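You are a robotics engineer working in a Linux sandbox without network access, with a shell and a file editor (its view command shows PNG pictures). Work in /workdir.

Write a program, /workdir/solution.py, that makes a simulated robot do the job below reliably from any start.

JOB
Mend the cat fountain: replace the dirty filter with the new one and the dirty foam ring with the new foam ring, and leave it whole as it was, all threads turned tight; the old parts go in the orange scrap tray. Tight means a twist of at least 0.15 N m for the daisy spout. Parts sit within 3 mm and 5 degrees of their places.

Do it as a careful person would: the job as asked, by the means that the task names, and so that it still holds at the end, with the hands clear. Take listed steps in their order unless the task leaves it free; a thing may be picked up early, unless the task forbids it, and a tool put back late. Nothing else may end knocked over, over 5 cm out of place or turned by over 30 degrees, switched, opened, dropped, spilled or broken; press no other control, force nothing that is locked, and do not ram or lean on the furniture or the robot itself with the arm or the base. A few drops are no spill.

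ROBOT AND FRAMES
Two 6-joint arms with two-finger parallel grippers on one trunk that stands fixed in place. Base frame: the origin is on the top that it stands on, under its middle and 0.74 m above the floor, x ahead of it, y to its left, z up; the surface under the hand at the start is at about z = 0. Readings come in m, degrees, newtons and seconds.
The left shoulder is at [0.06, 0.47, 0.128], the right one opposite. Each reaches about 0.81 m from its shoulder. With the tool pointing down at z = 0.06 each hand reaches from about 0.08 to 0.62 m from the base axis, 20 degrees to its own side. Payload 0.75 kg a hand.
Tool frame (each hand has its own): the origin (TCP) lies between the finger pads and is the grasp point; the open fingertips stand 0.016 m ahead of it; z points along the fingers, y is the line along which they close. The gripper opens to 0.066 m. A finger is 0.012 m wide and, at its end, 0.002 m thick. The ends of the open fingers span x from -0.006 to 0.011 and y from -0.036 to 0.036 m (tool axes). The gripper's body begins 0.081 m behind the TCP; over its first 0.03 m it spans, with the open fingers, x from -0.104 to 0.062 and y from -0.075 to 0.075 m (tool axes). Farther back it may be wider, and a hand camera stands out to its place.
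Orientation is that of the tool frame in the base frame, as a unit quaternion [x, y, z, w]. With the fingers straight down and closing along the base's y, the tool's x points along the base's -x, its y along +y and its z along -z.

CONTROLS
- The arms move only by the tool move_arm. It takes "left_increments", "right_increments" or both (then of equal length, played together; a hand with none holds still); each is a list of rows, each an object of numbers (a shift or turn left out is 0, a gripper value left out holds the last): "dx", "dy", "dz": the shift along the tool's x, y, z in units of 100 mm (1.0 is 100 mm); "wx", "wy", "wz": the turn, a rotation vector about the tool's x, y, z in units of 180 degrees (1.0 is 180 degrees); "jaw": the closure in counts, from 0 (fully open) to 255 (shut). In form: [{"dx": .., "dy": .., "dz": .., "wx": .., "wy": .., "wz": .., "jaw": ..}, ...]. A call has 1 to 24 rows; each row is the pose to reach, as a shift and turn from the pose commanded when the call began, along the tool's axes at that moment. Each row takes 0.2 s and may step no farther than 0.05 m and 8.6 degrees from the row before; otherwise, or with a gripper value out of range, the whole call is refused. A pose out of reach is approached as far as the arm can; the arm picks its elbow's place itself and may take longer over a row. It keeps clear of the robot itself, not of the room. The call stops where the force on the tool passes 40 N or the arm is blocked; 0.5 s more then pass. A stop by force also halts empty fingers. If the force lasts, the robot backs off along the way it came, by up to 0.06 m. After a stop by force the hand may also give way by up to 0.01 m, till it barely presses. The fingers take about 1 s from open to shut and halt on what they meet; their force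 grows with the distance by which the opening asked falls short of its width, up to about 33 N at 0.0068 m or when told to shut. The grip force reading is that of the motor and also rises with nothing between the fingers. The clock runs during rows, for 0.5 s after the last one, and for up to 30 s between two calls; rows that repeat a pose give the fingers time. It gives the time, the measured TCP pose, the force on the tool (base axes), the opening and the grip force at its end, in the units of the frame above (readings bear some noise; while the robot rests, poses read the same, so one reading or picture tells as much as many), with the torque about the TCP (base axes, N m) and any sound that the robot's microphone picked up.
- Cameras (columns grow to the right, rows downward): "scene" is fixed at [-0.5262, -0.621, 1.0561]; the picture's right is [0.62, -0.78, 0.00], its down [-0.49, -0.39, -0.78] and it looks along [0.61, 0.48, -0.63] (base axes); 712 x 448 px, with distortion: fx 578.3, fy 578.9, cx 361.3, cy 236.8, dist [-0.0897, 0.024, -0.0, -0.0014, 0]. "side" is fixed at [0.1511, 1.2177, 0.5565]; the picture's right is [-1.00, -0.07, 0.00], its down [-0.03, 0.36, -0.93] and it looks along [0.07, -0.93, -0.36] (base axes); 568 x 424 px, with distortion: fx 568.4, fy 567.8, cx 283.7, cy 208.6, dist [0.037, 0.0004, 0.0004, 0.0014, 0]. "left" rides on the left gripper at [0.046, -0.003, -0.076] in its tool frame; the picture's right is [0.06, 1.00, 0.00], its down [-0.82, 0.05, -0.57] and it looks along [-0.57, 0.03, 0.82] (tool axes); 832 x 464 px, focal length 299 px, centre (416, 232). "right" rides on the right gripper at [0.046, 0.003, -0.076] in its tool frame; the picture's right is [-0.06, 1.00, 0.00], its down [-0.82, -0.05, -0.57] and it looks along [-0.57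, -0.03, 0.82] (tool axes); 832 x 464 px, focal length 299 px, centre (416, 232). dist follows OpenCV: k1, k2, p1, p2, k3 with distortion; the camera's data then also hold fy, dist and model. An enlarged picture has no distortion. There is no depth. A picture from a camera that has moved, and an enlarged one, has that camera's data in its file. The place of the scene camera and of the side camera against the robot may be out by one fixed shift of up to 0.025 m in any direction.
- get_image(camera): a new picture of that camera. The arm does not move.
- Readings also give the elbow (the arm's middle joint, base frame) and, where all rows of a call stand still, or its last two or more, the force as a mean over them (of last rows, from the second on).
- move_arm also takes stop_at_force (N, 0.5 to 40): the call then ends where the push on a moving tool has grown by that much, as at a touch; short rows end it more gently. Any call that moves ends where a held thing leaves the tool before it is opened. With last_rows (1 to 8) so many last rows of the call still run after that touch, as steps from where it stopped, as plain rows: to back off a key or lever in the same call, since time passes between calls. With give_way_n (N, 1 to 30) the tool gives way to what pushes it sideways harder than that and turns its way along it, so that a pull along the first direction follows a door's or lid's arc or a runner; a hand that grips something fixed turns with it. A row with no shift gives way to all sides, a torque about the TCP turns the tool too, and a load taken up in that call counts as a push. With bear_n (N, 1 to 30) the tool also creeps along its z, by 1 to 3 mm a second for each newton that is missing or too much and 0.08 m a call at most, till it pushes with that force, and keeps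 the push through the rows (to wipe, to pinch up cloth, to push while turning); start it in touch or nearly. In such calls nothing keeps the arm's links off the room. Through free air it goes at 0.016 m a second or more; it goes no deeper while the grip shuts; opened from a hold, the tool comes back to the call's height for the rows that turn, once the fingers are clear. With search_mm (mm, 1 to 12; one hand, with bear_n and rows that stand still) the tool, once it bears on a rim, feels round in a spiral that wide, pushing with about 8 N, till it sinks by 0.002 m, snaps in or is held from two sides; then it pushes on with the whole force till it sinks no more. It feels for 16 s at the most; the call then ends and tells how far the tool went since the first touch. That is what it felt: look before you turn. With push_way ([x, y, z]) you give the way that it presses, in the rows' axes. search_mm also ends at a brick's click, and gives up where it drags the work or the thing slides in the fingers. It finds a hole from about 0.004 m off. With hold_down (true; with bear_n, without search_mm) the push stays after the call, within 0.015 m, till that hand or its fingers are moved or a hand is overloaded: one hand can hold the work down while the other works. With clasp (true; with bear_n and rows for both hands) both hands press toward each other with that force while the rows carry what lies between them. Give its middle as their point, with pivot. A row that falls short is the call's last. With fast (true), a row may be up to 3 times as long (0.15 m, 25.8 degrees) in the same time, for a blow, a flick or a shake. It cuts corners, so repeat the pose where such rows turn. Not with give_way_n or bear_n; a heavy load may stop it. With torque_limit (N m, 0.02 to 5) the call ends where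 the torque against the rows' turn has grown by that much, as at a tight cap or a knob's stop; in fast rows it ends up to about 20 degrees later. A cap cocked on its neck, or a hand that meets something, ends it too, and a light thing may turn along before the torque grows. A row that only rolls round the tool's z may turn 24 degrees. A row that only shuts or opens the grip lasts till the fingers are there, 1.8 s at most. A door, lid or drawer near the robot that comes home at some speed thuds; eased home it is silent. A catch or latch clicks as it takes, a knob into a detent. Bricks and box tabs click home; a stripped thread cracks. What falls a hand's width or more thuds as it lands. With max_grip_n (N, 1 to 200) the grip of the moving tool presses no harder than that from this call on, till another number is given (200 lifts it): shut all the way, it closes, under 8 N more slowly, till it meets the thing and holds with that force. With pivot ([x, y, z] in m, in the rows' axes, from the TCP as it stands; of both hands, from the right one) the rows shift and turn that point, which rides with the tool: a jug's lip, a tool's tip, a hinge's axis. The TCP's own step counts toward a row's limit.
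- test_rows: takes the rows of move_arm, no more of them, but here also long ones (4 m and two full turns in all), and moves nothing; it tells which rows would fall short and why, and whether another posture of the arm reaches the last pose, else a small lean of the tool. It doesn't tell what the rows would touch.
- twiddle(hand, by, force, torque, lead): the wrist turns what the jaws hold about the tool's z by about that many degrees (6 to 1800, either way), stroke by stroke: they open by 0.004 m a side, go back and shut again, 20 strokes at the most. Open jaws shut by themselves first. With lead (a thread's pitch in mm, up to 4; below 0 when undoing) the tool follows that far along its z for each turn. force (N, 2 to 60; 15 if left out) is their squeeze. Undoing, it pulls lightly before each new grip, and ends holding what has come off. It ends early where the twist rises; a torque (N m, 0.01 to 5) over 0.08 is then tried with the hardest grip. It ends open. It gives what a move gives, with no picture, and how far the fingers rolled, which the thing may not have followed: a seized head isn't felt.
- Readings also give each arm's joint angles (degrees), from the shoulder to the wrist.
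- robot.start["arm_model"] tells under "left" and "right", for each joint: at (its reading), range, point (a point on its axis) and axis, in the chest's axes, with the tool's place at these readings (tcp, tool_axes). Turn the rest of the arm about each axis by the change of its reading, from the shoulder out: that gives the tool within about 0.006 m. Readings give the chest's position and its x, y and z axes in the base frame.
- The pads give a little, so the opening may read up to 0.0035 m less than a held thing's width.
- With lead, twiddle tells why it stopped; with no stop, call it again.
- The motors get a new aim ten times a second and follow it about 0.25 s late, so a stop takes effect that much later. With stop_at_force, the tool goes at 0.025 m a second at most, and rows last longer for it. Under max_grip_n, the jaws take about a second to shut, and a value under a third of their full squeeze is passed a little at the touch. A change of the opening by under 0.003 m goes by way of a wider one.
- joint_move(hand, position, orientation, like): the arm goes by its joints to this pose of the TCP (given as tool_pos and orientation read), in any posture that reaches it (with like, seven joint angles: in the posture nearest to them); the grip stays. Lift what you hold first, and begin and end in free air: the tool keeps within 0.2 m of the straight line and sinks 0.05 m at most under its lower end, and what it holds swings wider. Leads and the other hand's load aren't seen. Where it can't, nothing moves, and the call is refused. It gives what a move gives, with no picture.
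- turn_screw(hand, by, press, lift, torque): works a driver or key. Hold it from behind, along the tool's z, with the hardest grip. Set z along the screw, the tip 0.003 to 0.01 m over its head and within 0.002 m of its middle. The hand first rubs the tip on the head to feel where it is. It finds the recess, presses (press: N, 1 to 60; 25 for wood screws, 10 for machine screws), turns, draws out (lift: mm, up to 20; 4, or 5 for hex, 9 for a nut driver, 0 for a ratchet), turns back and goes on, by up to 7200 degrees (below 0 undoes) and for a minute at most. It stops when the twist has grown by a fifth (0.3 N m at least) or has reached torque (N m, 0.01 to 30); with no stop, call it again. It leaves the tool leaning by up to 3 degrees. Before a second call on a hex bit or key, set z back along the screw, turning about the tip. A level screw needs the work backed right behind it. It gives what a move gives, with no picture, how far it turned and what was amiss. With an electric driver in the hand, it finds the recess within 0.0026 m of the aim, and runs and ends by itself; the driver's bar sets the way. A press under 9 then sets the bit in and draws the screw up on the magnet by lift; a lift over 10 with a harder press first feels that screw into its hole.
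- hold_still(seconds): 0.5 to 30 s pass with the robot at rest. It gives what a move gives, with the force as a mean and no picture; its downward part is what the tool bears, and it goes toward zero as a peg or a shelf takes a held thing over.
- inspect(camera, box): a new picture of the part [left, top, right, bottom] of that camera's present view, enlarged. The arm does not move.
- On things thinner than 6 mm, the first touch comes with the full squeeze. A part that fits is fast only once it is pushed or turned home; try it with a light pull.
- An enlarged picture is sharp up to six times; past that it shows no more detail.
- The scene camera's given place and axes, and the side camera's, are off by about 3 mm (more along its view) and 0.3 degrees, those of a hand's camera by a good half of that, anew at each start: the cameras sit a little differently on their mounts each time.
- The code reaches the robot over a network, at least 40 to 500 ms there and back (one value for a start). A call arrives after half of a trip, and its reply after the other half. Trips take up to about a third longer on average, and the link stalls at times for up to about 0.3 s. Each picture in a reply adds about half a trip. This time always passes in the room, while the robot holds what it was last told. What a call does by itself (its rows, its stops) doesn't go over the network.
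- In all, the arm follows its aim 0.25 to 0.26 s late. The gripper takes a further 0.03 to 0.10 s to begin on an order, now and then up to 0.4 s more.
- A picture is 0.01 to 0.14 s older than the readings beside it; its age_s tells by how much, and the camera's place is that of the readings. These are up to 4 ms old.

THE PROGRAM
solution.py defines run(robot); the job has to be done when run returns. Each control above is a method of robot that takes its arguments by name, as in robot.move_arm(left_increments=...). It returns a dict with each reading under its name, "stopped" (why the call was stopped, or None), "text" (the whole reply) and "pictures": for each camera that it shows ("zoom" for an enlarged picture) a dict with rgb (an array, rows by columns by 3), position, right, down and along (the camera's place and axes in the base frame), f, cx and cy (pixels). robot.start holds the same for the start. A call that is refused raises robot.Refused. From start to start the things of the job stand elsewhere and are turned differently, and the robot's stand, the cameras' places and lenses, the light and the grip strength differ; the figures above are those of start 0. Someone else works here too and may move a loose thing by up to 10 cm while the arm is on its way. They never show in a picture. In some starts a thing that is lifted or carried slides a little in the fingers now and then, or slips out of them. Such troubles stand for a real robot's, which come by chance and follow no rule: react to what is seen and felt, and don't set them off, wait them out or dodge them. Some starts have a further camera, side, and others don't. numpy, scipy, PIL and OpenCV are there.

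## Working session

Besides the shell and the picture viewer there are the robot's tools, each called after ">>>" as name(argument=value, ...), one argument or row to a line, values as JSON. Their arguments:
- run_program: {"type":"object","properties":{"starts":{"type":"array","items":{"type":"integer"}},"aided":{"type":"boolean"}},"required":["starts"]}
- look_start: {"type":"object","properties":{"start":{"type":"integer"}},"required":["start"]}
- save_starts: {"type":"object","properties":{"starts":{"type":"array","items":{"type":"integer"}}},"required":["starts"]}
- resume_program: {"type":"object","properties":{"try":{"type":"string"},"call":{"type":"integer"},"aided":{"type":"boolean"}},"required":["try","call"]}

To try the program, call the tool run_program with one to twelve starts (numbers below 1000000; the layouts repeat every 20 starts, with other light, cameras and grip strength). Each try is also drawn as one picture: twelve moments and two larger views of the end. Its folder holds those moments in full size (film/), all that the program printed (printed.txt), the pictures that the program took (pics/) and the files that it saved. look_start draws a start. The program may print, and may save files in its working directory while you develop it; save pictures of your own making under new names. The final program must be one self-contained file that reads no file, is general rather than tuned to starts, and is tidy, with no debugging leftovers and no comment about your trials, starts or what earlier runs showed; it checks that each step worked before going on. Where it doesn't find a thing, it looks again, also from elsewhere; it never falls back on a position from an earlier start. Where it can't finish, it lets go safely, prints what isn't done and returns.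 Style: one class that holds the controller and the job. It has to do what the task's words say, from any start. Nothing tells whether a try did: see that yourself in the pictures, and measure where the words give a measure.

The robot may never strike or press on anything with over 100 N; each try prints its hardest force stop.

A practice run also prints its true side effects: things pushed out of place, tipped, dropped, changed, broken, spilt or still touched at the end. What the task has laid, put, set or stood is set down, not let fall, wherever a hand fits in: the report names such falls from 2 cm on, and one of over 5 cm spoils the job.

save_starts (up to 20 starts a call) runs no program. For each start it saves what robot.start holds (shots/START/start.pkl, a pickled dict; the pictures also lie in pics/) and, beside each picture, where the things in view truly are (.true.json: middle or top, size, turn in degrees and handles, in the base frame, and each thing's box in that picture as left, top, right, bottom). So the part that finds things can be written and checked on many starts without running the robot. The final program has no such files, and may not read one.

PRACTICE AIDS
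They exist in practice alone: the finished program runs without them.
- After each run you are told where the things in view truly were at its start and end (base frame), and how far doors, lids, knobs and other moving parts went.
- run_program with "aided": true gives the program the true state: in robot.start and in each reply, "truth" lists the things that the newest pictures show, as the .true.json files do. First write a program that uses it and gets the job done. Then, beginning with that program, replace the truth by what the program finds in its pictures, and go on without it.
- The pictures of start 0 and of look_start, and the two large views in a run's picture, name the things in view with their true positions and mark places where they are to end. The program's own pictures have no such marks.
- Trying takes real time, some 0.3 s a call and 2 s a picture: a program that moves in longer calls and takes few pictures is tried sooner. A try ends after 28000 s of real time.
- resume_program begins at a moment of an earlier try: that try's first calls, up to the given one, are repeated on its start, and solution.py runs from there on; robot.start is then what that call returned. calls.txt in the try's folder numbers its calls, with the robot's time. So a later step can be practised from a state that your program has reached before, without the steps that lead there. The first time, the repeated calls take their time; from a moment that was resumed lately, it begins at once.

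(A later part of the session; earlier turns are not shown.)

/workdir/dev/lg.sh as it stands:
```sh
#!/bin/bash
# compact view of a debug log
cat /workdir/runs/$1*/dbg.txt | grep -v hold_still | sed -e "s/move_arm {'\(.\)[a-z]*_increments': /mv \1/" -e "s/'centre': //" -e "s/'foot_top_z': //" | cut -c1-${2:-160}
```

```bash
cd /workdir/dev; sed -n 261,500p k_job.py; cat k_end.py; cat x13.py
```

```text
    def set_aside(self, name, hands=None):
        """Move a part to a clear spot that these hands reach."""
        hand = self.by_nearness(self.poses[name][0])[0]
        spot = self.choose_spot(name, hands or [hand])
        lean = self.lean_between(hand, name, spot)
        if lean is None:
            raise Trouble(f"the {name} is out of reach")
        self.pick(hand, name, lean)
        self.set_down(hand, spot)

    def fetch(self, name, goal):
        """Take a part in a hand that reaches goal, handing it over by way of the table if need be. Gives that hand."""
        for _ in range(3):
            hands = [self.main] if name in (DISH, SPOUT) else self.by_nearness(goal)
            leans = {hand: self.lean_between(hand, name, goal) for hand in hands}
            hand = max((hand for hand in hands if leans[hand] is not None), key=leans.get, default=None)
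            if hand:
                self.pick(hand, name, leans[hand])
                return hand
            self.set_aside(name, HANDS)
        raise Trouble(f"neither hand can bring the {name} to its place")

    # ---------------------------------------------------------------- the spout's thread

    def regrip_spout(self, hand, wrist, foot):
        """Turn the open hand back to this wrist angle, centre it on the spout, whose foot is at this height, and take hold."""
        self.bear(hand)
        self.roll(hand, wrist - self.wrist(hand))
        self.see_bowl(self.look(hand))
        self.settle(hand, self.poses[BOWL][0] + UP * (foot + self.parts[SPOUT].grip), self.downward(self.yaw(hand)))
        self.close_on(hand, SPOUT)

    def unscrew(self, hand):
        """Turn the spout, which stands between the open fingers, until it lifts without the fountain."""
        part = self.parts[SPOUT]
        for stroke in range(7):
            self.regrip_spout(hand, WRIST_END, min(part.seat + stroke * THREAD_LEAD * WRIST_END / np.pi, THREAD_START))
            if stroke == 0:
                self.bear(hand, 0.002)
                self.roll(hand, -20 * DEG, step=4 * DEG)
            self.bear(hand)
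            stopped = self.roll(hand, -WRIST_END - self.wrist(hand), THREAD_LEAD, step=8 * DEG)
            if stopped:
                raise Trouble(f"the spout does not turn freely ({stopped})")
            if stroke >= 3:
                place, tool = self.pose(hand)
                self.glide(hand, place + UP * 0.008, tool, stride=0.004)
                dish = self.find_dashes(self.look(hand), self.poses[DISH][0])
                if dish and dish.pose[0][2] < self.parts[DISH].seat + 0.003:
                    self.poses[SPOUT] = (self.pose(hand)[0] - UP * part.grip, np.eye(3))
                    return
                self.glide(hand, place, tool, stride=0.003)
                self.bear(hand)
            self.set_fingers(hand, OPEN)
        raise Trouble("the spout does not come off")

    def twist(self, hand):
        return self.state[hand + "_moment"][2]

    def tighten(self, hand, idle):
        """Turn on in small steps. Gives whether the twist has risen to tight."""
        for step in range(30):
            if self.wrist(hand) > WRIST_END + 8 * DEG or (step > 14 and self.twist(hand) - idle < 0.06):
                break
            self.roll(hand, 1.5 * DEG)
            self.call("hold_still", seconds=0.5)
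            if self.twist(hand) - idle > TWIST:
                return True
        return False

    def screw(self, hand):
        """Turn the spout, which is held on the riser's tip, until it is tight; then open the fingers."""
        turned, twists = 0.0, []
        while turned < 6 * 2 * np.pi:
            if self.wrist(hand) > WRIST_END - 15 * DEG:
                self.bear(hand)
                self.set_fingers(hand, OPEN)
                self.regrip_spout(hand, -WRIST_END, max(THREAD_START - THREAD_LEAD * turned / (2 * np.pi), self.parts[SPOUT].seat))
            self.bear(hand, 0.002 * (turned < 400 * DEG))
            before, step = self.wrist(hand), (7 if turned < 700 * DEG else 3.5) * DEG
            stopped = self.roll(hand, min(WRIST_END - before, 23 * step), THREAD_LEAD, step, torque_limit=0.12)
            turned += self.wrist(hand) - before
            if not stopped:
                twists.append(self.twist(hand))
            elif self.tighten(hand, np.median(twists or [0.05])):
                self.set_fingers(hand, OPEN)
                if turned < 600 * DEG:
                    raise Trouble("the spout jams before it is home")
                return
        self.set_fingers(hand, OPEN)
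        raise Trouble("the spout's thread does not catch")

    # ---------------------------------------------------------------- the job

    def in_tray(self, name):
        return (np.abs((self.poses[name][0] - self.tray[0]) @ self.tray[1]) < [*(TRAY_HALF - 0.02), 0.025]).all()

    def tray_place(self, name):
        """The end of the tray that is farther from the other old part, else the one nearer to the fountain."""
        ends = [self.tray[0] + way * 0.034 * self.tray[1][:, 0] for way in (-1, 1)]
        others = [self.poses[other][0] for other in (OLD_FILTER, OLD_FOAM) if other != name and self.in_tray(other)]
        return max(ends, key=lambda end: np.linalg.norm(end - others[0]) if others else -np.linalg.norm(end - self.poses[BOWL][0]))

    def scrap(self, name):
        """Put an old part in the tray."""
        if self.tray is None:
            self.find_tray(self.main)
        if not self.in_tray(name):
            hand = self.fetch(name, self.tray_place(name))
            self.find_tray(hand)
            self.set_down(hand, self.tray_place(name))
            self.find_tray(hand)
        if not self.in_tray(name):
            raise Trouble(f"the {name} is not in the tray")

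    def slip_on(self, hand):
        """Lower the held part over the riser as far as it goes by itself, feeling round for the way in."""
        name, part = self.arms[hand].holds, self.parts[self.arms[hand].holds]
        rest = THREAD_START if name == SPOUT else part.seat
        yaw = self.plan_setting(hand, self.poses[BOWL][0] + UP * rest)
        self.travel(hand, *self.carrying_pose(hand, self.poses[BOWL][0], yaw))
        if name == SPOUT:
            yaw += WRIST_END + self.wrist(hand)
            self.roll(hand, -WRIST_END - self.wrist(hand))
        for _ in range(4 if name == SPOUT else 8):
            self.move(hand, *self.carrying_pose(hand, self.poses[BOWL][0] + UP * (part.entry + 0.015), yaw), step=0.008)
            view = self.see_held(hand)
            if name != DISH and not self.see([view], BOWL, None, 0.12):
                raise Trouble("the fountain is not where it was")
            shift = view.tool[:2, :2] @ FEELING[self.misses[name] % len(FEELING)]
            if self.lower(hand, self.poses[BOWL][0] + np.r_[shift, rest], yaw, part.entry + 0.012) < 0.004:
                return
            self.misses[name] += 1
            self.glide(hand, *self.carrying_pose(hand, self.poses[BOWL][0] + UP * (part.entry + 0.005), yaw))
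        raise Trouble(f"the {name} does not go on")

    def check_seated(self, hand, name):
        """Make sure by eye that the top part sits in its place."""
        part, view = self.parts[name], self.look(hand)
        if not self.see([view], BOWL, None):
            self.search(BOWL)
            view = self.look(hand)
        seat = self.poses[name]
        if name == DISH:
            found = self.find_dashes(view, seat[0])
        else:
            spread = [0.001, 0.001, 0.003, (1 if name == SPOUT else 3) * DEG]
            found = self.best_fit([view], name, [((seat[0] + UP * rise, seat[1]), spread) for rise in (0, 0.006, 0.012)], 0.003)
        if not found or np.linalg.norm(found.pose[0] - seat[0]) > 0.004 or self.lean_of(found.pose) > (1.2 if name == DISH else 5) * DEG:
            raise Trouble(f"the {name} does not sit in its place")

    def mount(self, name):
        """Put a part on the riser."""
        if name == DISH and not self.see([self.look(self.main)], BOWL, None):
            self.search(BOWL)
        hand = self.fetch(name, self.poses[BOWL][0])
        self.slip_on(hand)
        self.stack.append(name)
        if name == SPOUT:
            self.arms[hand].holds = None
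            self.screw(hand)
            self.rise(hand)
        else:
            self.release(hand)
        self.put_bowl(self.poses[BOWL][0])
        self.check_seated(hand, name)

    def gather(self):
        """Find the new parts, so that the hands keep clear of them."""
        for name in (NEW_FOAM, NEW_FILTER):
            if name not in self.poses:
                self.search(name)

    def take_out(self, name):
        if self.by_the_bowl(name):
            self.set_aside(name)

    def free_hands(self):
        """Set down what is still held, look for what was lost, and raise the open hands."""
        for hand, arm in self.arms.items():
            name = arm.holds
            if name and self.grips(hand, name):
                self.set_down(hand, self.choose_spot(name, [hand]))
            elif not arm.parked:
                arm.holds = None
                self.set_fingers(hand, min(OPEN, self.gap(hand) + 0.012))
                self.rise(hand)
                if name:
                    self.poses[name] = (self.pose(hand)[0] * [1, 1, 0], self.aligned(self.poses[name][1], UP))
                    self.set_fingers(hand, OPEN)
                    self.search(name)

    def attempt(self, step, *arguments):
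        for tries in range(1, TRIES + 1):
            try:
                if tries > 1:
                    self.free_hands()
                return step(*arguments)
            except Trouble as trouble:
                if tries == TRIES:
                    raise
                print(f"Trying again: {trouble}.")

    def plan(self):
        self.survey()
        self.choose_spot(OLD_FILTER, HANDS)
        self.choose_spot(DISH, [self.main])

    def steps(self):
        steps = [("look over the table", self.plan)]
        steps += [(f"take off the {name}", self.take_out, name) for name in (SPOUT, DISH, CAGE)]
        steps += [("find the new parts", self.gather)]
        steps += [(f"scrap the {name}", self.scrap, name) for name in (OLD_FILTER, OLD_FOAM)]
        steps += [("clear the bowl", self.take_out, NEW_FILTER)]
        return steps + [(f"put on the {name}", self.mount, name) for name in (NEW_FOAM, NEW_FILTER, CAGE, DISH, SPOUT)]

    def withdraw(self):
        """Let go of everything safely and take both hands away."""
        for action, *arguments in [(self.free_hands,)] + [(self.park, hand) for hand in HANDS]:
            try:
                action(*arguments)
            except Trouble as trouble:
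                print(f"While withdrawing: {trouble}.")

    def mend(self):
        steps = self.steps()
        for done, (_, step, *arguments) in enumerate(steps):
            try:
                self.attempt(step, *arguments)
            except Trouble as trouble:
                print(f"Giving up: {trouble}. Not done: {', '.join(what for what, *_ in steps[done:])}.")
                break
        else:
            print("The fountain is mended and the old parts are in the tray.")
        self.withdraw()


def run(robot):
    FountainJob(robot).mend()
def run(robot):
    import time, traceback
    resume=open('/workdir/dev/resume.txt').read().split() if robot.start['time_s']>1 else None
    s=Dbg(robot,resume and resume[0]); first=getattr(s,'next_step',0); last=int(resume[1]) if resume and len(resume)>1 else 99
    for i,(what,step,*args) in enumerate(s.steps()):
        if i<first or i>last: continue
        log('@ STEP',i,what,f'#{s.ncall} t={s.state["time_s"]:.0f} cpu={time.process_time():.0f} {time.strftime("%H:%M")}')
        try: s.attempt(step,*args)
        except Exception as e:
            log('@ FAILED',traceback.format_exc()); print('failed',what,repr(e)); return
        s.next_step=i+1; s.checkpoint(what)
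    s.withdraw()
    log('@ DONE',s.state['time_s'],time.process_time())
    for n in ('cat fountain','daisy spout','drinking dish','filter cage','new filter','new foam ring','dirty filter','dirty foam ring'): s.tell(n)
```

```bash
cd /workdir/dev; cat dbg.py; ./lg.sh 030_start137 170 | awk '/@ STEP 1 /{f=1} f' | head -150
```

```text
import pickle, sys, glob, os, copy
import numpy as np, cv2
np.set_printoptions(precision=4,suppress=True,linewidth=200)
LOG=None
def log(*a):
    global LOG
    if LOG is None: LOG=open('dbg.txt','a',buffering=1)
    print(*a,file=LOG)
def make(Base):
    class Dbg(Base):
        def __init__(s,robot,resume=None):
            s.truths={}; s.views=[]
            if resume:
                d=pickle.load(open(resume,'rb')); s.__dict__.update(d); s.robot=robot; s.views=[]; s.parts={n:s.new_part(**f) for n,f in Base.__init__.__globals__['PARTS'].items()}
                if 'left_tool_pos' in robot.start: s.state=robot.start
            else:
                s.ncall=0; Base.__init__(s,robot)
            s.take(robot.start)
        def take(s,r):
            for t in r.get('truth') or []: s.truths[t['name']+('' if 'centre' in t else ' top')]=t
        def call(s,control,**kw):
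            r=Base.call(s,control,**kw); s.ncall+=1; s.take(r)
            h=kw.get('hand') or ('left' if 'left_increments' in kw else 'right' if 'right_increments' in kw else None)
            ex={k:v for k,v in r.items() if k not in('text','pictures','truth','time_s','taken') and not k.startswith(('left_','right_','chest','left joints','right joints')) and v is not None}
            short={k:(len(v) if k.endswith('increments') else v) for k,v in kw.items()}
            if h:
                p,R=s.pose(h); tilt=np.degrees(R[:2,2])
                log(f'#{s.ncall} t={r["time_s"]:.0f}',control,short,'p',np.round(p*1e3,1),'tilt',tilt.round(1),'yaw %.0f'%np.degrees(s.yaw(h)),'F',r[h+'_ft_force'],'Mz',r[h+'_moment'][2],'gap %.1f'%(r[h+'_finger_gap']*1e3),r[h+'_gripper_force'],ex or '')
            elif control!='get_image': log(f'#{s.ncall}',control,short,ex or '')
            return r
        def send(s,h,commands,**o):
            q0=s.joints(h); r=Base.send(s,h,commands,**o); a=s.arms[h]
            pickle.dump((s.ncall,h,q0,a.command,s.joints(h),a.bias,a.play,s.state[h+'_ft_force'],s.state[h+'_moment'],len(commands),a.holds,r),open('dyn.pkl','ab')); return r
        def snapshot(s,hand):
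            v=Base.snapshot(s,hand); v.n=s.ncall; v.truth=copy.deepcopy(s.truths); s.keep(v); log(f'#{s.ncall} look',hand); return v
        def fit_arm(s,h,S):
            r=Base.fit_arm(s,h,S); log('   fit',h,len(S),len(S[-1].pixels),'%.2f'%r[0],r[1]); return r
        def keep(s,v):
            os.makedirs('v',exist_ok=True); d=dict(v.__dict__); d.pop('rgb'); pickle.dump(d,open(f'v/{v.n:03d}.pkl','wb')); cv2.imwrite(f'v/{v.n:03d}.png',v.rgb[:,:,::-1],[cv2.IMWRITE_PNG_COMPRESSION,1])
        def checkpoint(s,tag=''):
            d={k:v for k,v in s.__dict__.items() if k not in('robot','views','parts')}; d['state']={k:v for k,v in s.state.items() if k!='pictures'}; d['room']=None if s.room is None else s.room.astype(np.float32)
            pickle.dump(d,open(f'ck{s.ncall}.pkl','wb')); log('CHECKPOINT',s.ncall,tag)
        def tell(s,*names):
            for n in names:
                t=s.truths.get(n); log('   truth',n,t and {k:t[k] for k in('centre','size','yaw','tilt','foot_top_z') if k in t})
        def zoom(s,cam,point,r,tag):
            from lib0 import project
            p=s.call('get_image',camera=cam)['pictures'][cam]; u=project(p,np.array(point,float))[0]; k=p['f']*r/np.linalg.norm(point-p['position'])
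            H,W=p['rgb'].shape[:2]; box=[int(max(0,u[0]-k*W/H)),int(max(0,u[1]-k)),int(min(W,u[0]+k*W/H)),int(min(H,u[1]+k))]
            z=s.call('inspect',camera=cam,box=box)['pictures']['zoom']; cv2.imwrite(f'z_{tag}.png',z['rgb'][:,:,::-1]); return z
        TN={'bowl':'cat fountain','cage':'filter cage'}
        def true(s,n):
            t=s.truths.get(s.TN.get(n,n)); return None if t is None else np.r_[t['centre'][:2],t['foot_top_z'][0]]
        def cmp(s,n,tag=''):
            t=s.true(n); T=s.truths.get(s.TN.get(n,n),{})
            if n in s.poses: log('  ~',tag,n,(s.poses[n][0]*1e3).round(1),'lean %.1f'%np.degrees(s.lean_of(s.poses[n])),'err',None if t is None else ((s.poses[n][0]-t)*1e3).round(1),'true tilt',T.get('tilt'),'yaw',T.get('yaw'))
        def best_fit(s,views,name,guesses,reach):
            f=Base.best_fit(s,views,name,guesses,reach)
            if f or len(guesses)<5: log('  fit',name,len(views),len(guesses),f and ('sup %.2f n %d like %.2f'%(f.support,f.count,f.likeness),(f.pose[0]*1e3).round(1).tolist(),'%.1f'%np.degrees(s.lean_of(f.pose))))
            return f
        def find_dashes(s,v,level):
            f=Base.find_dashes(s,v,level)
            if s.main: log('  dashes',f and (len(f.pixels),(f.pose[0]*1e3).round(1).tolist(),'%.1f'%np.degrees(s.lean_of(f.pose))))
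            return f
        def see(s,views,name,*a):
            r=Base.see(s,views,name,*a); s.cmp(name,'see %s'%r); return r
        def see_held(s,h):
            v=Base.see_held(s,h); a=s.arms[h]; s.cmp(a.holds,'held'); log('  in_hand',(a.in_hand[0]*1e3).round(1),np.degrees(a.in_hand[1][:2,2]).round(1)); return v
        def see_tray(s,views):
            r=Base.see_tray(s,views); t=s.truths.get('orange scrap tray',{}); log('  ~ tray',r,s.tray and (s.tray[0],round(np.degrees(s.angle_of(s.tray[1][:,0])))),t.get('centre'),t.get('yaw')); return r
        def glide(s,h,place,tool,**k):
            r=Base.glide(s,h,place,tool,**k); log('  glide',r,((s.pose(h)[0]-place)*1e3).round(1)); return r
        def lower(s,*a):
            r=Base.lower(s,*a); log('  LOWER %.1f'%(r*1e3)); return r
        def easiest(s,hand,name,opening,choices):
            p,R=Base.easiest(s,hand,name,opening,choices); log('  easiest',hand,name,(p*1e3).round(),'yaw %.0f'%np.degrees(s.angle_of(R[:,1])-np.pi/2),'z',R[:,2].round(2),'crowd %.2f'%s.crowding(name,s.hand_points(opening),p,R)); return p,R
        def work_loose(s,h,n):
            s.loose=(h,n); log('@ LOOSE',n,f'#{s.ncall}')
            try: Base.work_loose(s,h,n)
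            finally: s.loose=None
        def look(s,h):
            v=Base.look(s,h)
            if getattr(s,'loose',None) and s.truths:
                b=s.truths['cat fountain']; r=s.truths[s.loose[1]]; d=np.array(r['centre'])-b['centre']
                log('  % bowl',b['centre'],b.get('tilt'),b.get('yaw'),'ring',r['centre'],r.get('tilt'),r.get('yaw'),'r %.0f'%(np.hypot(*d[:2])*1e3),'tcp',(s.pose(h)[0]*1e3).round(1),'gap %.1f'%(s.gap(h)*1e3))
            return v
        def free_hands(s):
            import traceback; log('@ RETRY'); Base.free_hands(s)
    for n in('approach','pick','set_down','slip_on','check_seated','search','screw','unscrew','tighten','release','find_tray'):
        def w(s,*a,_n=n,_f=getattr(Base,n),**k):
            log('>',_n,*[x for x in a if isinstance(x,str)],f't={s.state["time_s"]:.0f}')
            try: return _f(s,*a,**k)
            except Exception as e:
                if not getattr(e,'told',0): log('@ TROUBLE in',_n,f'#{s.ncall}',repr(e)); e.told=1
                raise
        setattr(Dbg,n,w)
    return Dbg
@ STEP 1 take off the daisy spout #76 t=138 cpu=30 02:36
> pick left daisy spout t=138
> approach left daisy spout t=138
#77 t=156 mv l2, 'max_grip_n': 200} p [251.5 208.1 177.7] tilt [0.2 0.5] yaw -54 F [3.4, -5.5, 0.3] Mz 0.05 gap 66.1 0.1 
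  easiest left daisy spout [293. 150. 136.] yaw -54 z [ 0.  0. -1.] crowd 0.00
#78 t=158 mv l5} p [293.7 150.4 170.2] tilt [-0.1  0.9] yaw -54 F [-8.1, 11.0, -4.9] Mz -0.03 gap 66.1 0.0 
#80 look left
  dashes (14, [293.1, 150.9, 63.9], '0.1')
  ~ see True daisy spout [293. 151.  82.] lean 0.0 err [3. 1. 0.] true tilt 0 yaw -26.0
#81 t=162 mv l1} p [294.4 150.  170.8] tilt [-0.1  0.8] yaw -54 F [6.3, -10.4, 3.1] Mz -0.01 gap 66.1 0.1 
#82 t=163 mv l2, 'max_grip_n': 200} p [294.3 150.2 170.8] tilt [-0.1  0.8] yaw -54 F [6.4, -9.5, 2.7] Mz 0.04 gap 66.1 0.0 
#83 t=166 mv l8} p [293.7 151.8 166.9] tilt [-0.3  1. ] yaw -54 F [3.6, -4.0, -0.7] Mz -0.02 gap 66.1 0.2 
#84 t=168 mv l8} p [293.5 150.5 167.6] tilt [-0.2  0.6] yaw -54 F [5.7, -6.6, 1.3] Mz 0.03 gap 66.1 0.1 
#85 t=171 mv l8} p [292.9 150.1 170.6] tilt [ 0.1 -0.2] yaw -54 F [7.6, -9.7, 3.7] Mz 0.01 gap 66.1 0.0 
#86 t=173 mv l8} p [292.5 151.5 171.5] tilt [-0. -0.] yaw -54 F [5.8, -6.5, 1.7] Mz 0.01 gap 66.1 0.0 
#87 t=175 mv l2} p [292.7 151.2 165.2] tilt [ 0.2 -0.3] yaw -54 F [3.4, -4.0, 4.7] Mz -0.01 gap 66.1 0.0 
#88 t=176 mv l2} p [293.  150.9 159.7] tilt [-0. -0.] yaw -54 F [0.9, -2.0, 5.6] Mz -0.02 gap 66.1 0.1 
#89 t=177 mv l2} p [292.7 151.5 148.3] tilt [-0. -0.] yaw -54 F [0.5, -2.4, 5.3] Mz 0.05 gap 66.1 0.1 
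#90 t=179 mv l2} p [293.5 150.5 140.4] tilt [ 0.  -0.2] yaw -54 F [0.9, -2.1, 6.1] Mz 0.03 gap 66.1 0.1 
#91 t=180 mv l1} p [293.2 151.7 135.6] tilt [-0. -0.] yaw -54 F [1.6, -1.6, 6.5] Mz -0.01 gap 66.1 0.1 
  glide True [ 0.1  0.7 -0.4]
> unscrew left t=180
#92 t=181 mv l1} p [293.4 152.  135.2] tilt [0.  0.1] yaw -54 F [-1.5, 1.2, -3.9] Mz 0.03 gap 66.1 0.0 
#93 t=184 mv l9} p [293.  152.3 136. ] tilt [-0.   0.1] yaw -218 F [-3.3, 4.3, -5.2] Mz 0.03 gap 66.1 0.1 
#95 look left
  dashes (8, [293.2, 150.8, 63.8], '0.4')
#96 t=189 mv l8} p [294.1 150.7 133.2] tilt [-0.1  0.3] yaw -218 F [3.8, -3.6, -1.8] Mz -0.04 gap 66.1 0.0 
#97 t=191 mv l8} p [293.7 151.4 135.8] tilt [-0.2 -0.1] yaw -218 F [4.8, -6.2, -0.3] Mz -0.01 gap 66.1 0.1 
#98 t=193 mv l2, 'max_grip_n': 33} p [292.9 150.8 135.8] tilt [-0.2 -0.1] yaw -218 F [-0.9, 3.4, -3.0] Mz 0.01 gap 53.1 33.2 
#99 t=194 mv l1} p [293.  150.8 135.8] tilt [-0.1 -0.2] yaw -218 F [1.0, 0.5, 8.5] Mz 0.03 gap 53.1 33.1 
#100 t=196 mv l5} p [292.9 150.6 135.9] tilt [-0.1 -0.2] yaw -199 F [4.5, -2.3, 9.5] Mz 0.02 gap 53.1 33.4 
#101 t=198 mv l1} p [292.8 150.6 135.9] tilt [-0.  -0.1] yaw -199 F [3.2, -2.5, 0.5] Mz -0.03 gap 53.1 32.9 
#102 t=203 mv l21} p [293.2 150.9 137.4] tilt [ 0.4 -0. ] yaw -32 F [1.5, 0.1, -4.8] Mz -0.06 gap 53.1 33.4 
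#103 t=207 mv l18} p [292.2 151.8 138.5] tilt [0.  0.2] yaw -249 F [2.9, -2.1, -0.4] Mz -0.08 gap 53.1 33.1 
#104 t=209 mv l2, 'max_grip_n': 200} p [292.1 151.8 138.5] tilt [0.  0.2] yaw -249 F [2.2, -0.6, 0.1] Mz 0.0 gap 66.0 0.0 
#105 t=210 mv l1} p [290.8 151.7 138.6] tilt [-0.1  0.4] yaw -249 F [-1.5, 3.3, -5.8] Mz -0.02 gap 66.0 0.1 
#106 t=213 mv l8} p [290.7 151.1 139.1] tilt [-0.   0.3] yaw -44 F [2.3, -3.2, -1.9] Mz 0.0 gap 66.0 0.1 
#107 t=216 mv l8} p [291.6 150.8 139.3] tilt [0.2 0.2] yaw -199 F [7.2, -9.9, 2.9] Mz 0.01 gap 66.0 0.0 
#108 t=217 mv l1} p [291.4 150.9 139.4] tilt [0.2 0.2] yaw -218 F [1.0, 0.5, -4.0] Mz 0.02 gap 66.0 0.1 
#110 look left
  dashes (7, [292.0, 151.7, 63.9], '0.2')
#111 t=222 mv l8} p [291. 152. 139.] tilt [0.  0.2] yaw -218 F [-1.3, 0.6, -5.2] Mz -0.01 gap 66.0 0.1 
#112 t=224 mv l8} p [291.6 152.3 139.3] tilt [ 0.1 -0. ] yaw -218 F [-3.8, 3.6, -3.3] Mz -0.02 gap 66.0 0.1 
#113 t=226 mv l2, 'max_grip_n': 33} p [291.5 152.1 139.5] tilt [ 0.  -0.1] yaw -218 F [-2.5, 2.4, -0.3] Mz -0.06 gap 53.3 33.5 
#114 t=227 mv l1} p [291.5 152.1 139.5] tilt [ 0.  -0.1] yaw -218 F [-3.0, 1.8, 0.1] Mz -0.03 gap 53.3 33.1 
#115 t=233 mv l21} p [293.3 152.6 140.9] tilt [ 0.3 -0.2] yaw -54 F [-2.6, 6.4, -9.1] Mz -0.03 gap 53.2 33.2 
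#116 t=238 mv l21} p [292.  154.9 142.3] tilt [-0.2  0.4] yaw -249 F [-2.9, 7.9, -6.0] Mz -0.05 gap 53.2 32.9 
#117 t=240 mv l2, 'max_grip_n': 200} p [292.  154.9 142.3] tilt [-0.2  0.4] yaw -248 F [1.6, -1.3, 0.4] Mz 0.0 gap 66.1 0.0 
#118 t=241 mv l1} p [291.9 154.8 142.3] tilt [-0.2  0.4] yaw -248 F [1.4, -1.6, -1.9] Mz -0.01 gap 66.1 0.1 
#119 t=243 mv l8} p [292.  154.4 142.7] tilt [-0.3  0.3] yaw -43 F [2.8, -3.6, -1.9] Mz 0.0 gap 66.1 0.1 
#120 t=246 mv l8} p [292.  154.2 143. ] tilt [-0.3  0.1] yaw -198 F [2.4, -3.0, -1.1] Mz 0.04 gap 66.1 0.1 
#121 t=247 mv l1} p [292.1 154.1 143.5] tilt [-0.2  0.1] yaw -218 F [-2.4, 2.9, -4.3] Mz 0.0 gap 66.1 0.1 
#123 look left
  dashes (8, [291.8, 153.7, 64.1], '0.3')
#124 t=252 mv l8} p [292.1 154.1 140.9] tilt [ 0.  -0.1] yaw -218 F [-2.1, 2.7, -5.6] Mz -0.01 gap 66.1 0.1 
#125 t=254 mv l2, 'max_grip_n': 33} p [291.9 153.8 141.2] tilt [ 0.  -0.1] yaw -218 F [-2.5, 3.7, -4.4] Mz -0.03 gap 53.3 33.0 
#126 t=255 mv l1} p [291.9 153.8 141.2] tilt [ 0.  -0.1] yaw -218 F [-2.6, 6.5, -4.8] Mz -0.06 gap 53.3 32.7 
#127 t=261 mv l21} p [292.9 152.7 142.4] tilt [ 0.4 -0.2] yaw -54 F [-1.9, 1.8, -2.0] Mz -0.05 gap 53.3 33.2 
#128 t=266 mv l21} p [291.3 154.6 144. ] tilt [-0.2  0.2] yaw -249 F [-1.6, 3.8, -4.8] Mz -0.04 gap 53.3 32.6 
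#129 t=268 mv l2, 'max_grip_n': 200} p [291.3 154.6 143.9] tilt [-0.2  0.2] yaw -249 F [0.8, -0.9, -0.4] Mz -0.02 gap 66.2 0.0 
#130 t=269 mv l1} p [291.2 154.6 144. ] tilt [-0.2  0.2] yaw -249 F [-1.5, 3.4, -4.9] Mz 0.02 gap 66.2 0.1 
#131 t=271 mv l8} p [291.  154.5 144.7] tilt [-0.3  0.3] yaw -43 F [0.3, -1.5, -2.3] Mz 0.01 gap 66.2 0.1 
#132 t=274 mv l8} p [291.5 153.8 146.1] tilt [-0.1  0.1] yaw -198 F [3.3, -4.3, 0.2] Mz 0.05 gap 66.2 0.1 
#133 t=275 mv l1} p [291.5 153.7 146.3] tilt [-0.2 -0.1] yaw -218 F [0.0, -0.3, -2.2] Mz 0.03 gap 66.2 0.2 
#135 look left
  dashes (7, [290.9, 154.3, 63.9], '0.1')
#136 t=280 mv l8} p [290.9 152.5 145.6] tilt [ 0.  -0.1] yaw -218 F [0.6, -1.1, -3.8] Mz 0.0 gap 66.2 0.1 
#137 t=283 mv l8} p [291.3 154.2 145.5] tilt [ 0.1 -0. ] yaw -218 F [0.3, -1.7, -0.9] Mz -0.01 gap 66.2 0.1 
#138 t=285 mv l2, 'max_grip_n': 33} p [291.5 154.3 145.6] tilt [ 0.1 -0. ] yaw -218 F [-0.2, -0.9, -1.2] Mz -0.01 gap 53.3 32.5 
#139 t=286 mv l1} p [291.5 154.3 145.6] tilt [ 0.1 -0. ] yaw -218 F [-0.7, -0.8, 0.1] Mz -0.04 gap 53.3 32.8 
#140 t=291 mv l21} p [291.7 154.2 146.5] tilt [ 0.2 -0.1] yaw -54 F [3.6, -7.1, 1.4] Mz -0.03 gap 53.3 32.9 
#141 t=296 mv l21} p [291.  154.6 146.9] tilt [ 0.  -0.1] yaw -249 F [-0.6, 0.4, -3.1] Mz -0.03 gap 53.3 32.7 
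#142 t=298 mv l1} p [290.9 154.9 149.9] tilt [ 0.  -0.2] yaw -249 F [-0.8, -0.9, -8.1] Mz 0.0 gap 53.3 32.6 
#143 t=299 mv l1} p [290.3 154.5 153.4] tilt [0.1 0. ] yaw -249 F [-6.4, 9.4, -4.1] Mz 0.02 gap 53.3 32.6 
#144 t=300 mv l1} p [290.7 154.  155.8] tilt [ 0.2 -0. ] yaw -249 F [-0.7, -1.5, -8.2] Mz -0.09 gap 53.3 32.5 
  glide True [-0.3 -0.6  1. ]
#146 look left
  dashes (6, [288.3, 155.3, 69.3], '3.3')
#147 t=304 mv l1} p [290.6 153.8 156.3] tilt [-0.  -0.3] yaw -249 F [0.3, -1.9, 5.4] Mz 0.03 gap 53.3 32.9 
#148 t=305 mv l1} p [290.2 153.7 150.2] tilt [-0.1 -0.2] yaw -249 F [2.0, -2.7, 6.2] Mz 0.0 gap 53.3 32.4 
#149 t=306 mv l1} p [290.4 154.3 148.9] tilt [0.1 0. ] yaw -249 F [0.2, -1.1, 4.6] Mz 0.04 gap 53.3 33.0 
#150 t=307 mv l1} p [291.3 154.7 146.3] tilt [ 0.  -0.2] yaw -249 F [0.3, -2.4, 7.8] Mz 0.03 gap 53.3 32.9 
  glide True [ 0.3  0.1 -0.6]
#151 t=308 mv l1} p [291.4 154.7 146.3] tilt [ 0.  -0.2] yaw -249 F [1.1, -3.3, 0.3] Mz -0.02 gap 53.3 32.6 
#152 t=310 mv l2, 'max_grip_n': 200} p [291.8 154.9 146.4] tilt [ 0.  -0.2] yaw -249 F [-0.1, -0.5, -1.2] Mz -0.03 gap 66.0 0.1 
#153 t=311 mv l1} p [291.8 154.9 146.5] tilt [ 0.  -0.2] yaw -249 F [0.4, -0.6, -1.8] Mz 0.02 gap 66.0 0.1 
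#154 t=314 mv l8} p [292.1 154.8 146.6] tilt [ 0.2 -0.2] yaw -43 F [-0.3, 1.8, -3.4] Mz 0.0 gap 66.0 0.0 
#155 t=316 mv l8} p [292.2 154.8 146.8] tilt [ 0.2 -0.2] yaw -198 F [-0.5, 1.5, -0.8] Mz 0.03 gap 66.0 0.2 
#156 t=317 mv l1} p [292.2 154.7 146.9] tilt [ 0.1 -0.2] yaw -218 F [-0.8, 1.9, -1.6] Mz 0.02 gap 66.0 0.0 
#158 look left
  dashes (8, [288.5, 154.9, 71.3], '4.5')
#159 t=322 mv l8} p [289.7 155.9 143.6] tilt [0.  0.2] yaw -218 F [3.6, -8.2, -1.2] Mz -0.01 gap 66.0 0.1 
#160 t=325 mv l8} p [285.2 157.1 146.7] tilt [ 0.1 -0. ] yaw -218 F [0.6, -0.8, -2.7] Mz 0.02 gap 66.0 0.1 
#161 t=328 mv l8} p [286.9 156.1 144.3] tilt [-0.2  0.3] yaw -218 F [1.5, -2.7, -1.3] Mz 0.01 gap 66.0 0.1 
#162 t=329 mv l2, 'max_grip_n': 33} p [287.8 156.6 144.7] tilt [-0.1  0.2] yaw -218 F [-2.5, 3.8, -0.3] Mz -0.04 gap 53.8 33.0 
#163 t=330 mv l1} p [288.  156.6 145. ] tilt [-0.1  0.2] yaw -218 F [-1.2, 1.9, 0.6] Mz -0.02 gap 53.8 33.4 
#164 t=336 mv l21} p [290.2 154.6 150.4] tilt [ 0.6 -0.6] yaw -54 F [3.3, -1.9, -1.8] Mz -0.05 gap 53.8 33.0 
#165 t=341 mv l21} p [288.1 155.9 150.5] tilt [ 0.2 -0.2] yaw -249 F [-2.0, 3.5, -3.7] Mz -0.01 gap 53.8 32.8 
#166 t=342 mv l1} p [288.5 155.5 154.6] tilt [ 0.2 -0. ] yaw -249 F [-1.2, 0.2, -8.9] Mz -0.01 gap 53.8 32.5 
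#167 t=343 mv l1} p [288.5 155.6 159. ] tilt [ 0.4 -0.6] yaw -249 F [6.5, -8.8, -0.9] Mz 0.02 gap 53.8 33.0 
  glide True [ 0.4 -0.3  0.5]
#169 look left
  dashes (8, [286.5, 154.9, 74.8], '6.7')
#170 t=347 mv l1} p [288.5 155.6 158.8] tilt [ 0.5 -0.8] yaw -249 F [0.9, -0.8, 6.8] Mz 0.04 gap 53.8 32.5 
#171 t=348 mv l1} p [288.6 155.7 154.5] tilt [ 0.3 -0.6] yaw -249 F [1.1, -0.1, 7.1] Mz 0.02 gap 53.8 33.1 
#172 t=349 mv l1} p [288.4 155.8 150.8] tilt [ 0.2 -0.2] yaw -249 F [2.0, 0.6, 7.4] Mz -0.02 gap 53.8 32.9 
  glide True [ 0.3 -0.1  0.3]
#173 t=350 mv l1} p [288.2 155.9 150.5] tilt [ 0.2 -0.2] yaw -249 F [-1.2, 3.2, -3.8] Mz -0.02 gap 53.8 33.0 
#174 t=353 mv l2, 'max_grip_n': 200} p [288.1 156.  150.5] tilt [ 0.2 -0.2] yaw -249 F [1.3, -0.4, 0.2] Mz -0.03 gap 65.9 0.2 
#175 t=354 mv l1} p [288.6 155.1 150.2] tilt [ 0.3 -0.4] yaw -249 F [6.5, -9.1, 4.9] Mz -0.02 gap 65.9 0.0 
#176 t=356 mv l8} p [288.2 155.4 150.2] tilt [ 0.2 -0.3] yaw -43 F [0.0, -1.1, -1.0] Mz 0.02 gap 65.9 0.2 
#177 t=359 mv l8} p [287.8 155.3 150.4] tilt [ 0.3 -0.2] yaw -198 F [-2.1, 3.2, -3.5] Mz 0.03 gap 65.9 0.1 
#178 t=360 mv l1} p [287.8 155.3 150.6] tilt [ 0.2 -0.2] yaw -218 F [3.1, -1.5, -0.1] Mz 0.04 gap 65.9 0.0 
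#180 look left
  dashes (12, [285.3, 155.9, 74.9], '6.7')
#181 t=365 mv l8} p [283.4 156.  144.9] tilt [-0.1  0. ] yaw -218 F [4.5, -6.9, 1.3] Mz 0.0 gap 65.9 0.1 
#182 t=368 mv l8} p [283.1 158.1 144.5] tilt [-0.1  0.3] yaw -218 F [0.5, -0.9, -1.3] Mz -0.05 gap 65.9 0.1 
#183 t=370 mv l8} p [282.8 156.7 145.2] tilt [-0.1  0. ] yaw -218 F [3.5, -5.9, 1.3] Mz 0.02 gap 65.9 0.0 
#184 t=372 mv l2, 'max_grip_n': 33} p [282.9 156.3 145.3] tilt [ 0.1 -0.2] yaw -218 F [4.2, -6.5, 0.9] Mz -0.02 gap 51.7 33.1 
#185 t=373 mv l1} p [282.9 156.4 145.3] tilt [ 0.1 -0.3] yaw -218 F [3.8, -5.4, 1.1] Mz 0.02 gap 51.7 33.0 
#186 t=378 mv l21} p [289.  158.3 147.9] tilt [ 1.2 -0.1] yaw -54 F [6.8, -0.5, -2.5] Mz -0.15 gap 51.9 32.9 
#187 t=384 mv l21} p [282.5 156.7 149.3] tilt [ 0.1 -0.4] yaw -250 F [-0.3, -0.6, -1.9] Mz -0.11 gap 51.9 32.9 
#188 t=385 mv l1} p [282.5 156.5 153.4] tilt [ 0.1 -0.4] yaw -250 F [-0.3, 0.8, -8.2] Mz 0.02 gap 51.9 32.7 
#189 t=386 mv l1} p [282.6 156.9 154.6] tilt [ 0.2 -0.5] yaw -250 F [0.4, -1.0, -8.0] Mz -0.03 gap 51.9 33.8 
#190 t=387 mv l1} p [282.2 157.5 156.8] tilt [-0.  -0.5] yaw -250 F [-7.5, 8.1, -6.1] Mz -0.01 gap 51.9 33.5 
  glide True [-0.3  0.8 -0.5]
#192 look left
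  dashes (7, [289.5, 147.8, 78.2], '4.1')
#193 t=390 mv l1} p [281.7 157.2 153.9] tilt [ 0.1 -0.4] yaw -250 F [3.6, -2.9, 6.5] Mz -0.04 gap 51.9 32.3 
#194 t=392 mv l1} p [282.  157.2 153.2] tilt [-0.2 -0.5] yaw -250 F [-1.5, 0.7, 3.5] Mz 0.0 gap 51.9 32.8 
#195 t=393 mv l1} p [282.1 156.1 150.6] tilt [ 0.1 -0.5] yaw -250 F [1.2, -0.6, 7.0] Mz -0.01 gap 51.9 32.8 
#196 t=394 mv l1} p [282.5 156.  149.1] tilt [ 0.1 -0.5] yaw -250 F [0.5, -1.4, 7.0] Mz 0.05 gap 51.9 32.9 
  glide True [ 0.  -0.7 -0.2]
#197 t=395 mv l1} p [282.5 156.2 148.9] tilt [ 0.1 -0.5] yaw -250 F [1.3, -1.2, -1.7] Mz 0.02 gap 51.9 32.8 
#198 t=396 mv l2, 'max_grip_n': 200} p [282.7 156.2 149. ] tilt [ 0.2 -0.4] yaw -250 F [3.9, -5.2, 1.4] Mz -0.01 gap 65.6 0.1 
#199 t=398 mv l1} p [282.7 156.3 149. ] tilt [ 0.2 -0.4] yaw -250 F [4.3, -5.4, 1.2] Mz -0.01 gap 65.6 0.0 
#200 t=400 mv l8} p [282.9 156.2 149.3] tilt [ 0.3 -0.6] yaw -45 F [0.9, -2.4, -0.6] Mz -0.03 gap 65.6 0.1 
#201 t=403 mv l8} p [283.2 156.6 149.5] tilt [ 0.2 -0.6] yaw -199 F [-2.9, 3.2, -4.4] Mz 0.02 gap 65.6 0.0 
#202 t=404 mv l1} p [283.3 156.6 149.7] tilt [ 0.3 -0.5] yaw -219 F [-3.3, 4.0, -4.0] Mz 0.01 gap 65.6 0.1 
#204 look left
  dashes None
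#205 t=408 mv l8} p [283.7 157.6 143.6] tilt [-0.   0.4] yaw -219 F [3.1, -4.6, -1.1] Mz -0.02 gap 65.6 0.0 
#206 t=411 mv l8} p [284.  156.5 145.2] tilt [-0.1 -0.1] yaw -219 F [1.6, -1.9, -3.2] Mz 0.0 gap 65.6 0.1 
#207 t=414 mv l8} p [283.7 159.2 146.3] tilt [-0.   0.1] yaw -219 F [-1.7, 1.1, -4.4] Mz -0.02 gap 65.6 0.0 
#208 t=416 mv l8} p [282.7 156.1 147. ] tilt [0.1 0.1] yaw -219 F [-0.3, 1.0, -5.1] Mz 0.03 gap 65.6 0.0 
#209 t=418 mv l2, 'max_grip_n': 33} p [282.6 155.8 147.4] tilt [ 0.  -0.1] yaw -219 F [0.1, -0.4, 0.0] Mz 0.0 gap 52.7 32.9 
#210 t=419 mv l1} p [282.8 155.6 147.5] tilt [ 0.  -0.1] yaw -219 F [-1.1, 1.0, -0.1] Mz -0.01 gap 52.7 33.1 
#211 t=424 mv l21} p [282.  155.4 148.8] tilt [-0.1 -0.4] yaw -55 F [0.3, -2.1, 0.4] Mz -0.06 gap 52.6 32.1 
#212 t=429 mv l21} p [281.6 155.8 149.5] tilt [-0.1 -0.2] yaw -250 F [-0.7, 2.8, -5.7] Mz 0.0 gap 52.6 32.5 
#213 t=430 mv l1} p [280.5 155.4 155.3] tilt [ 0.1 -0.5] yaw -249 F [2.3, -0.7, -7.4] Mz 0.01 gap 52.6 32.1 
```

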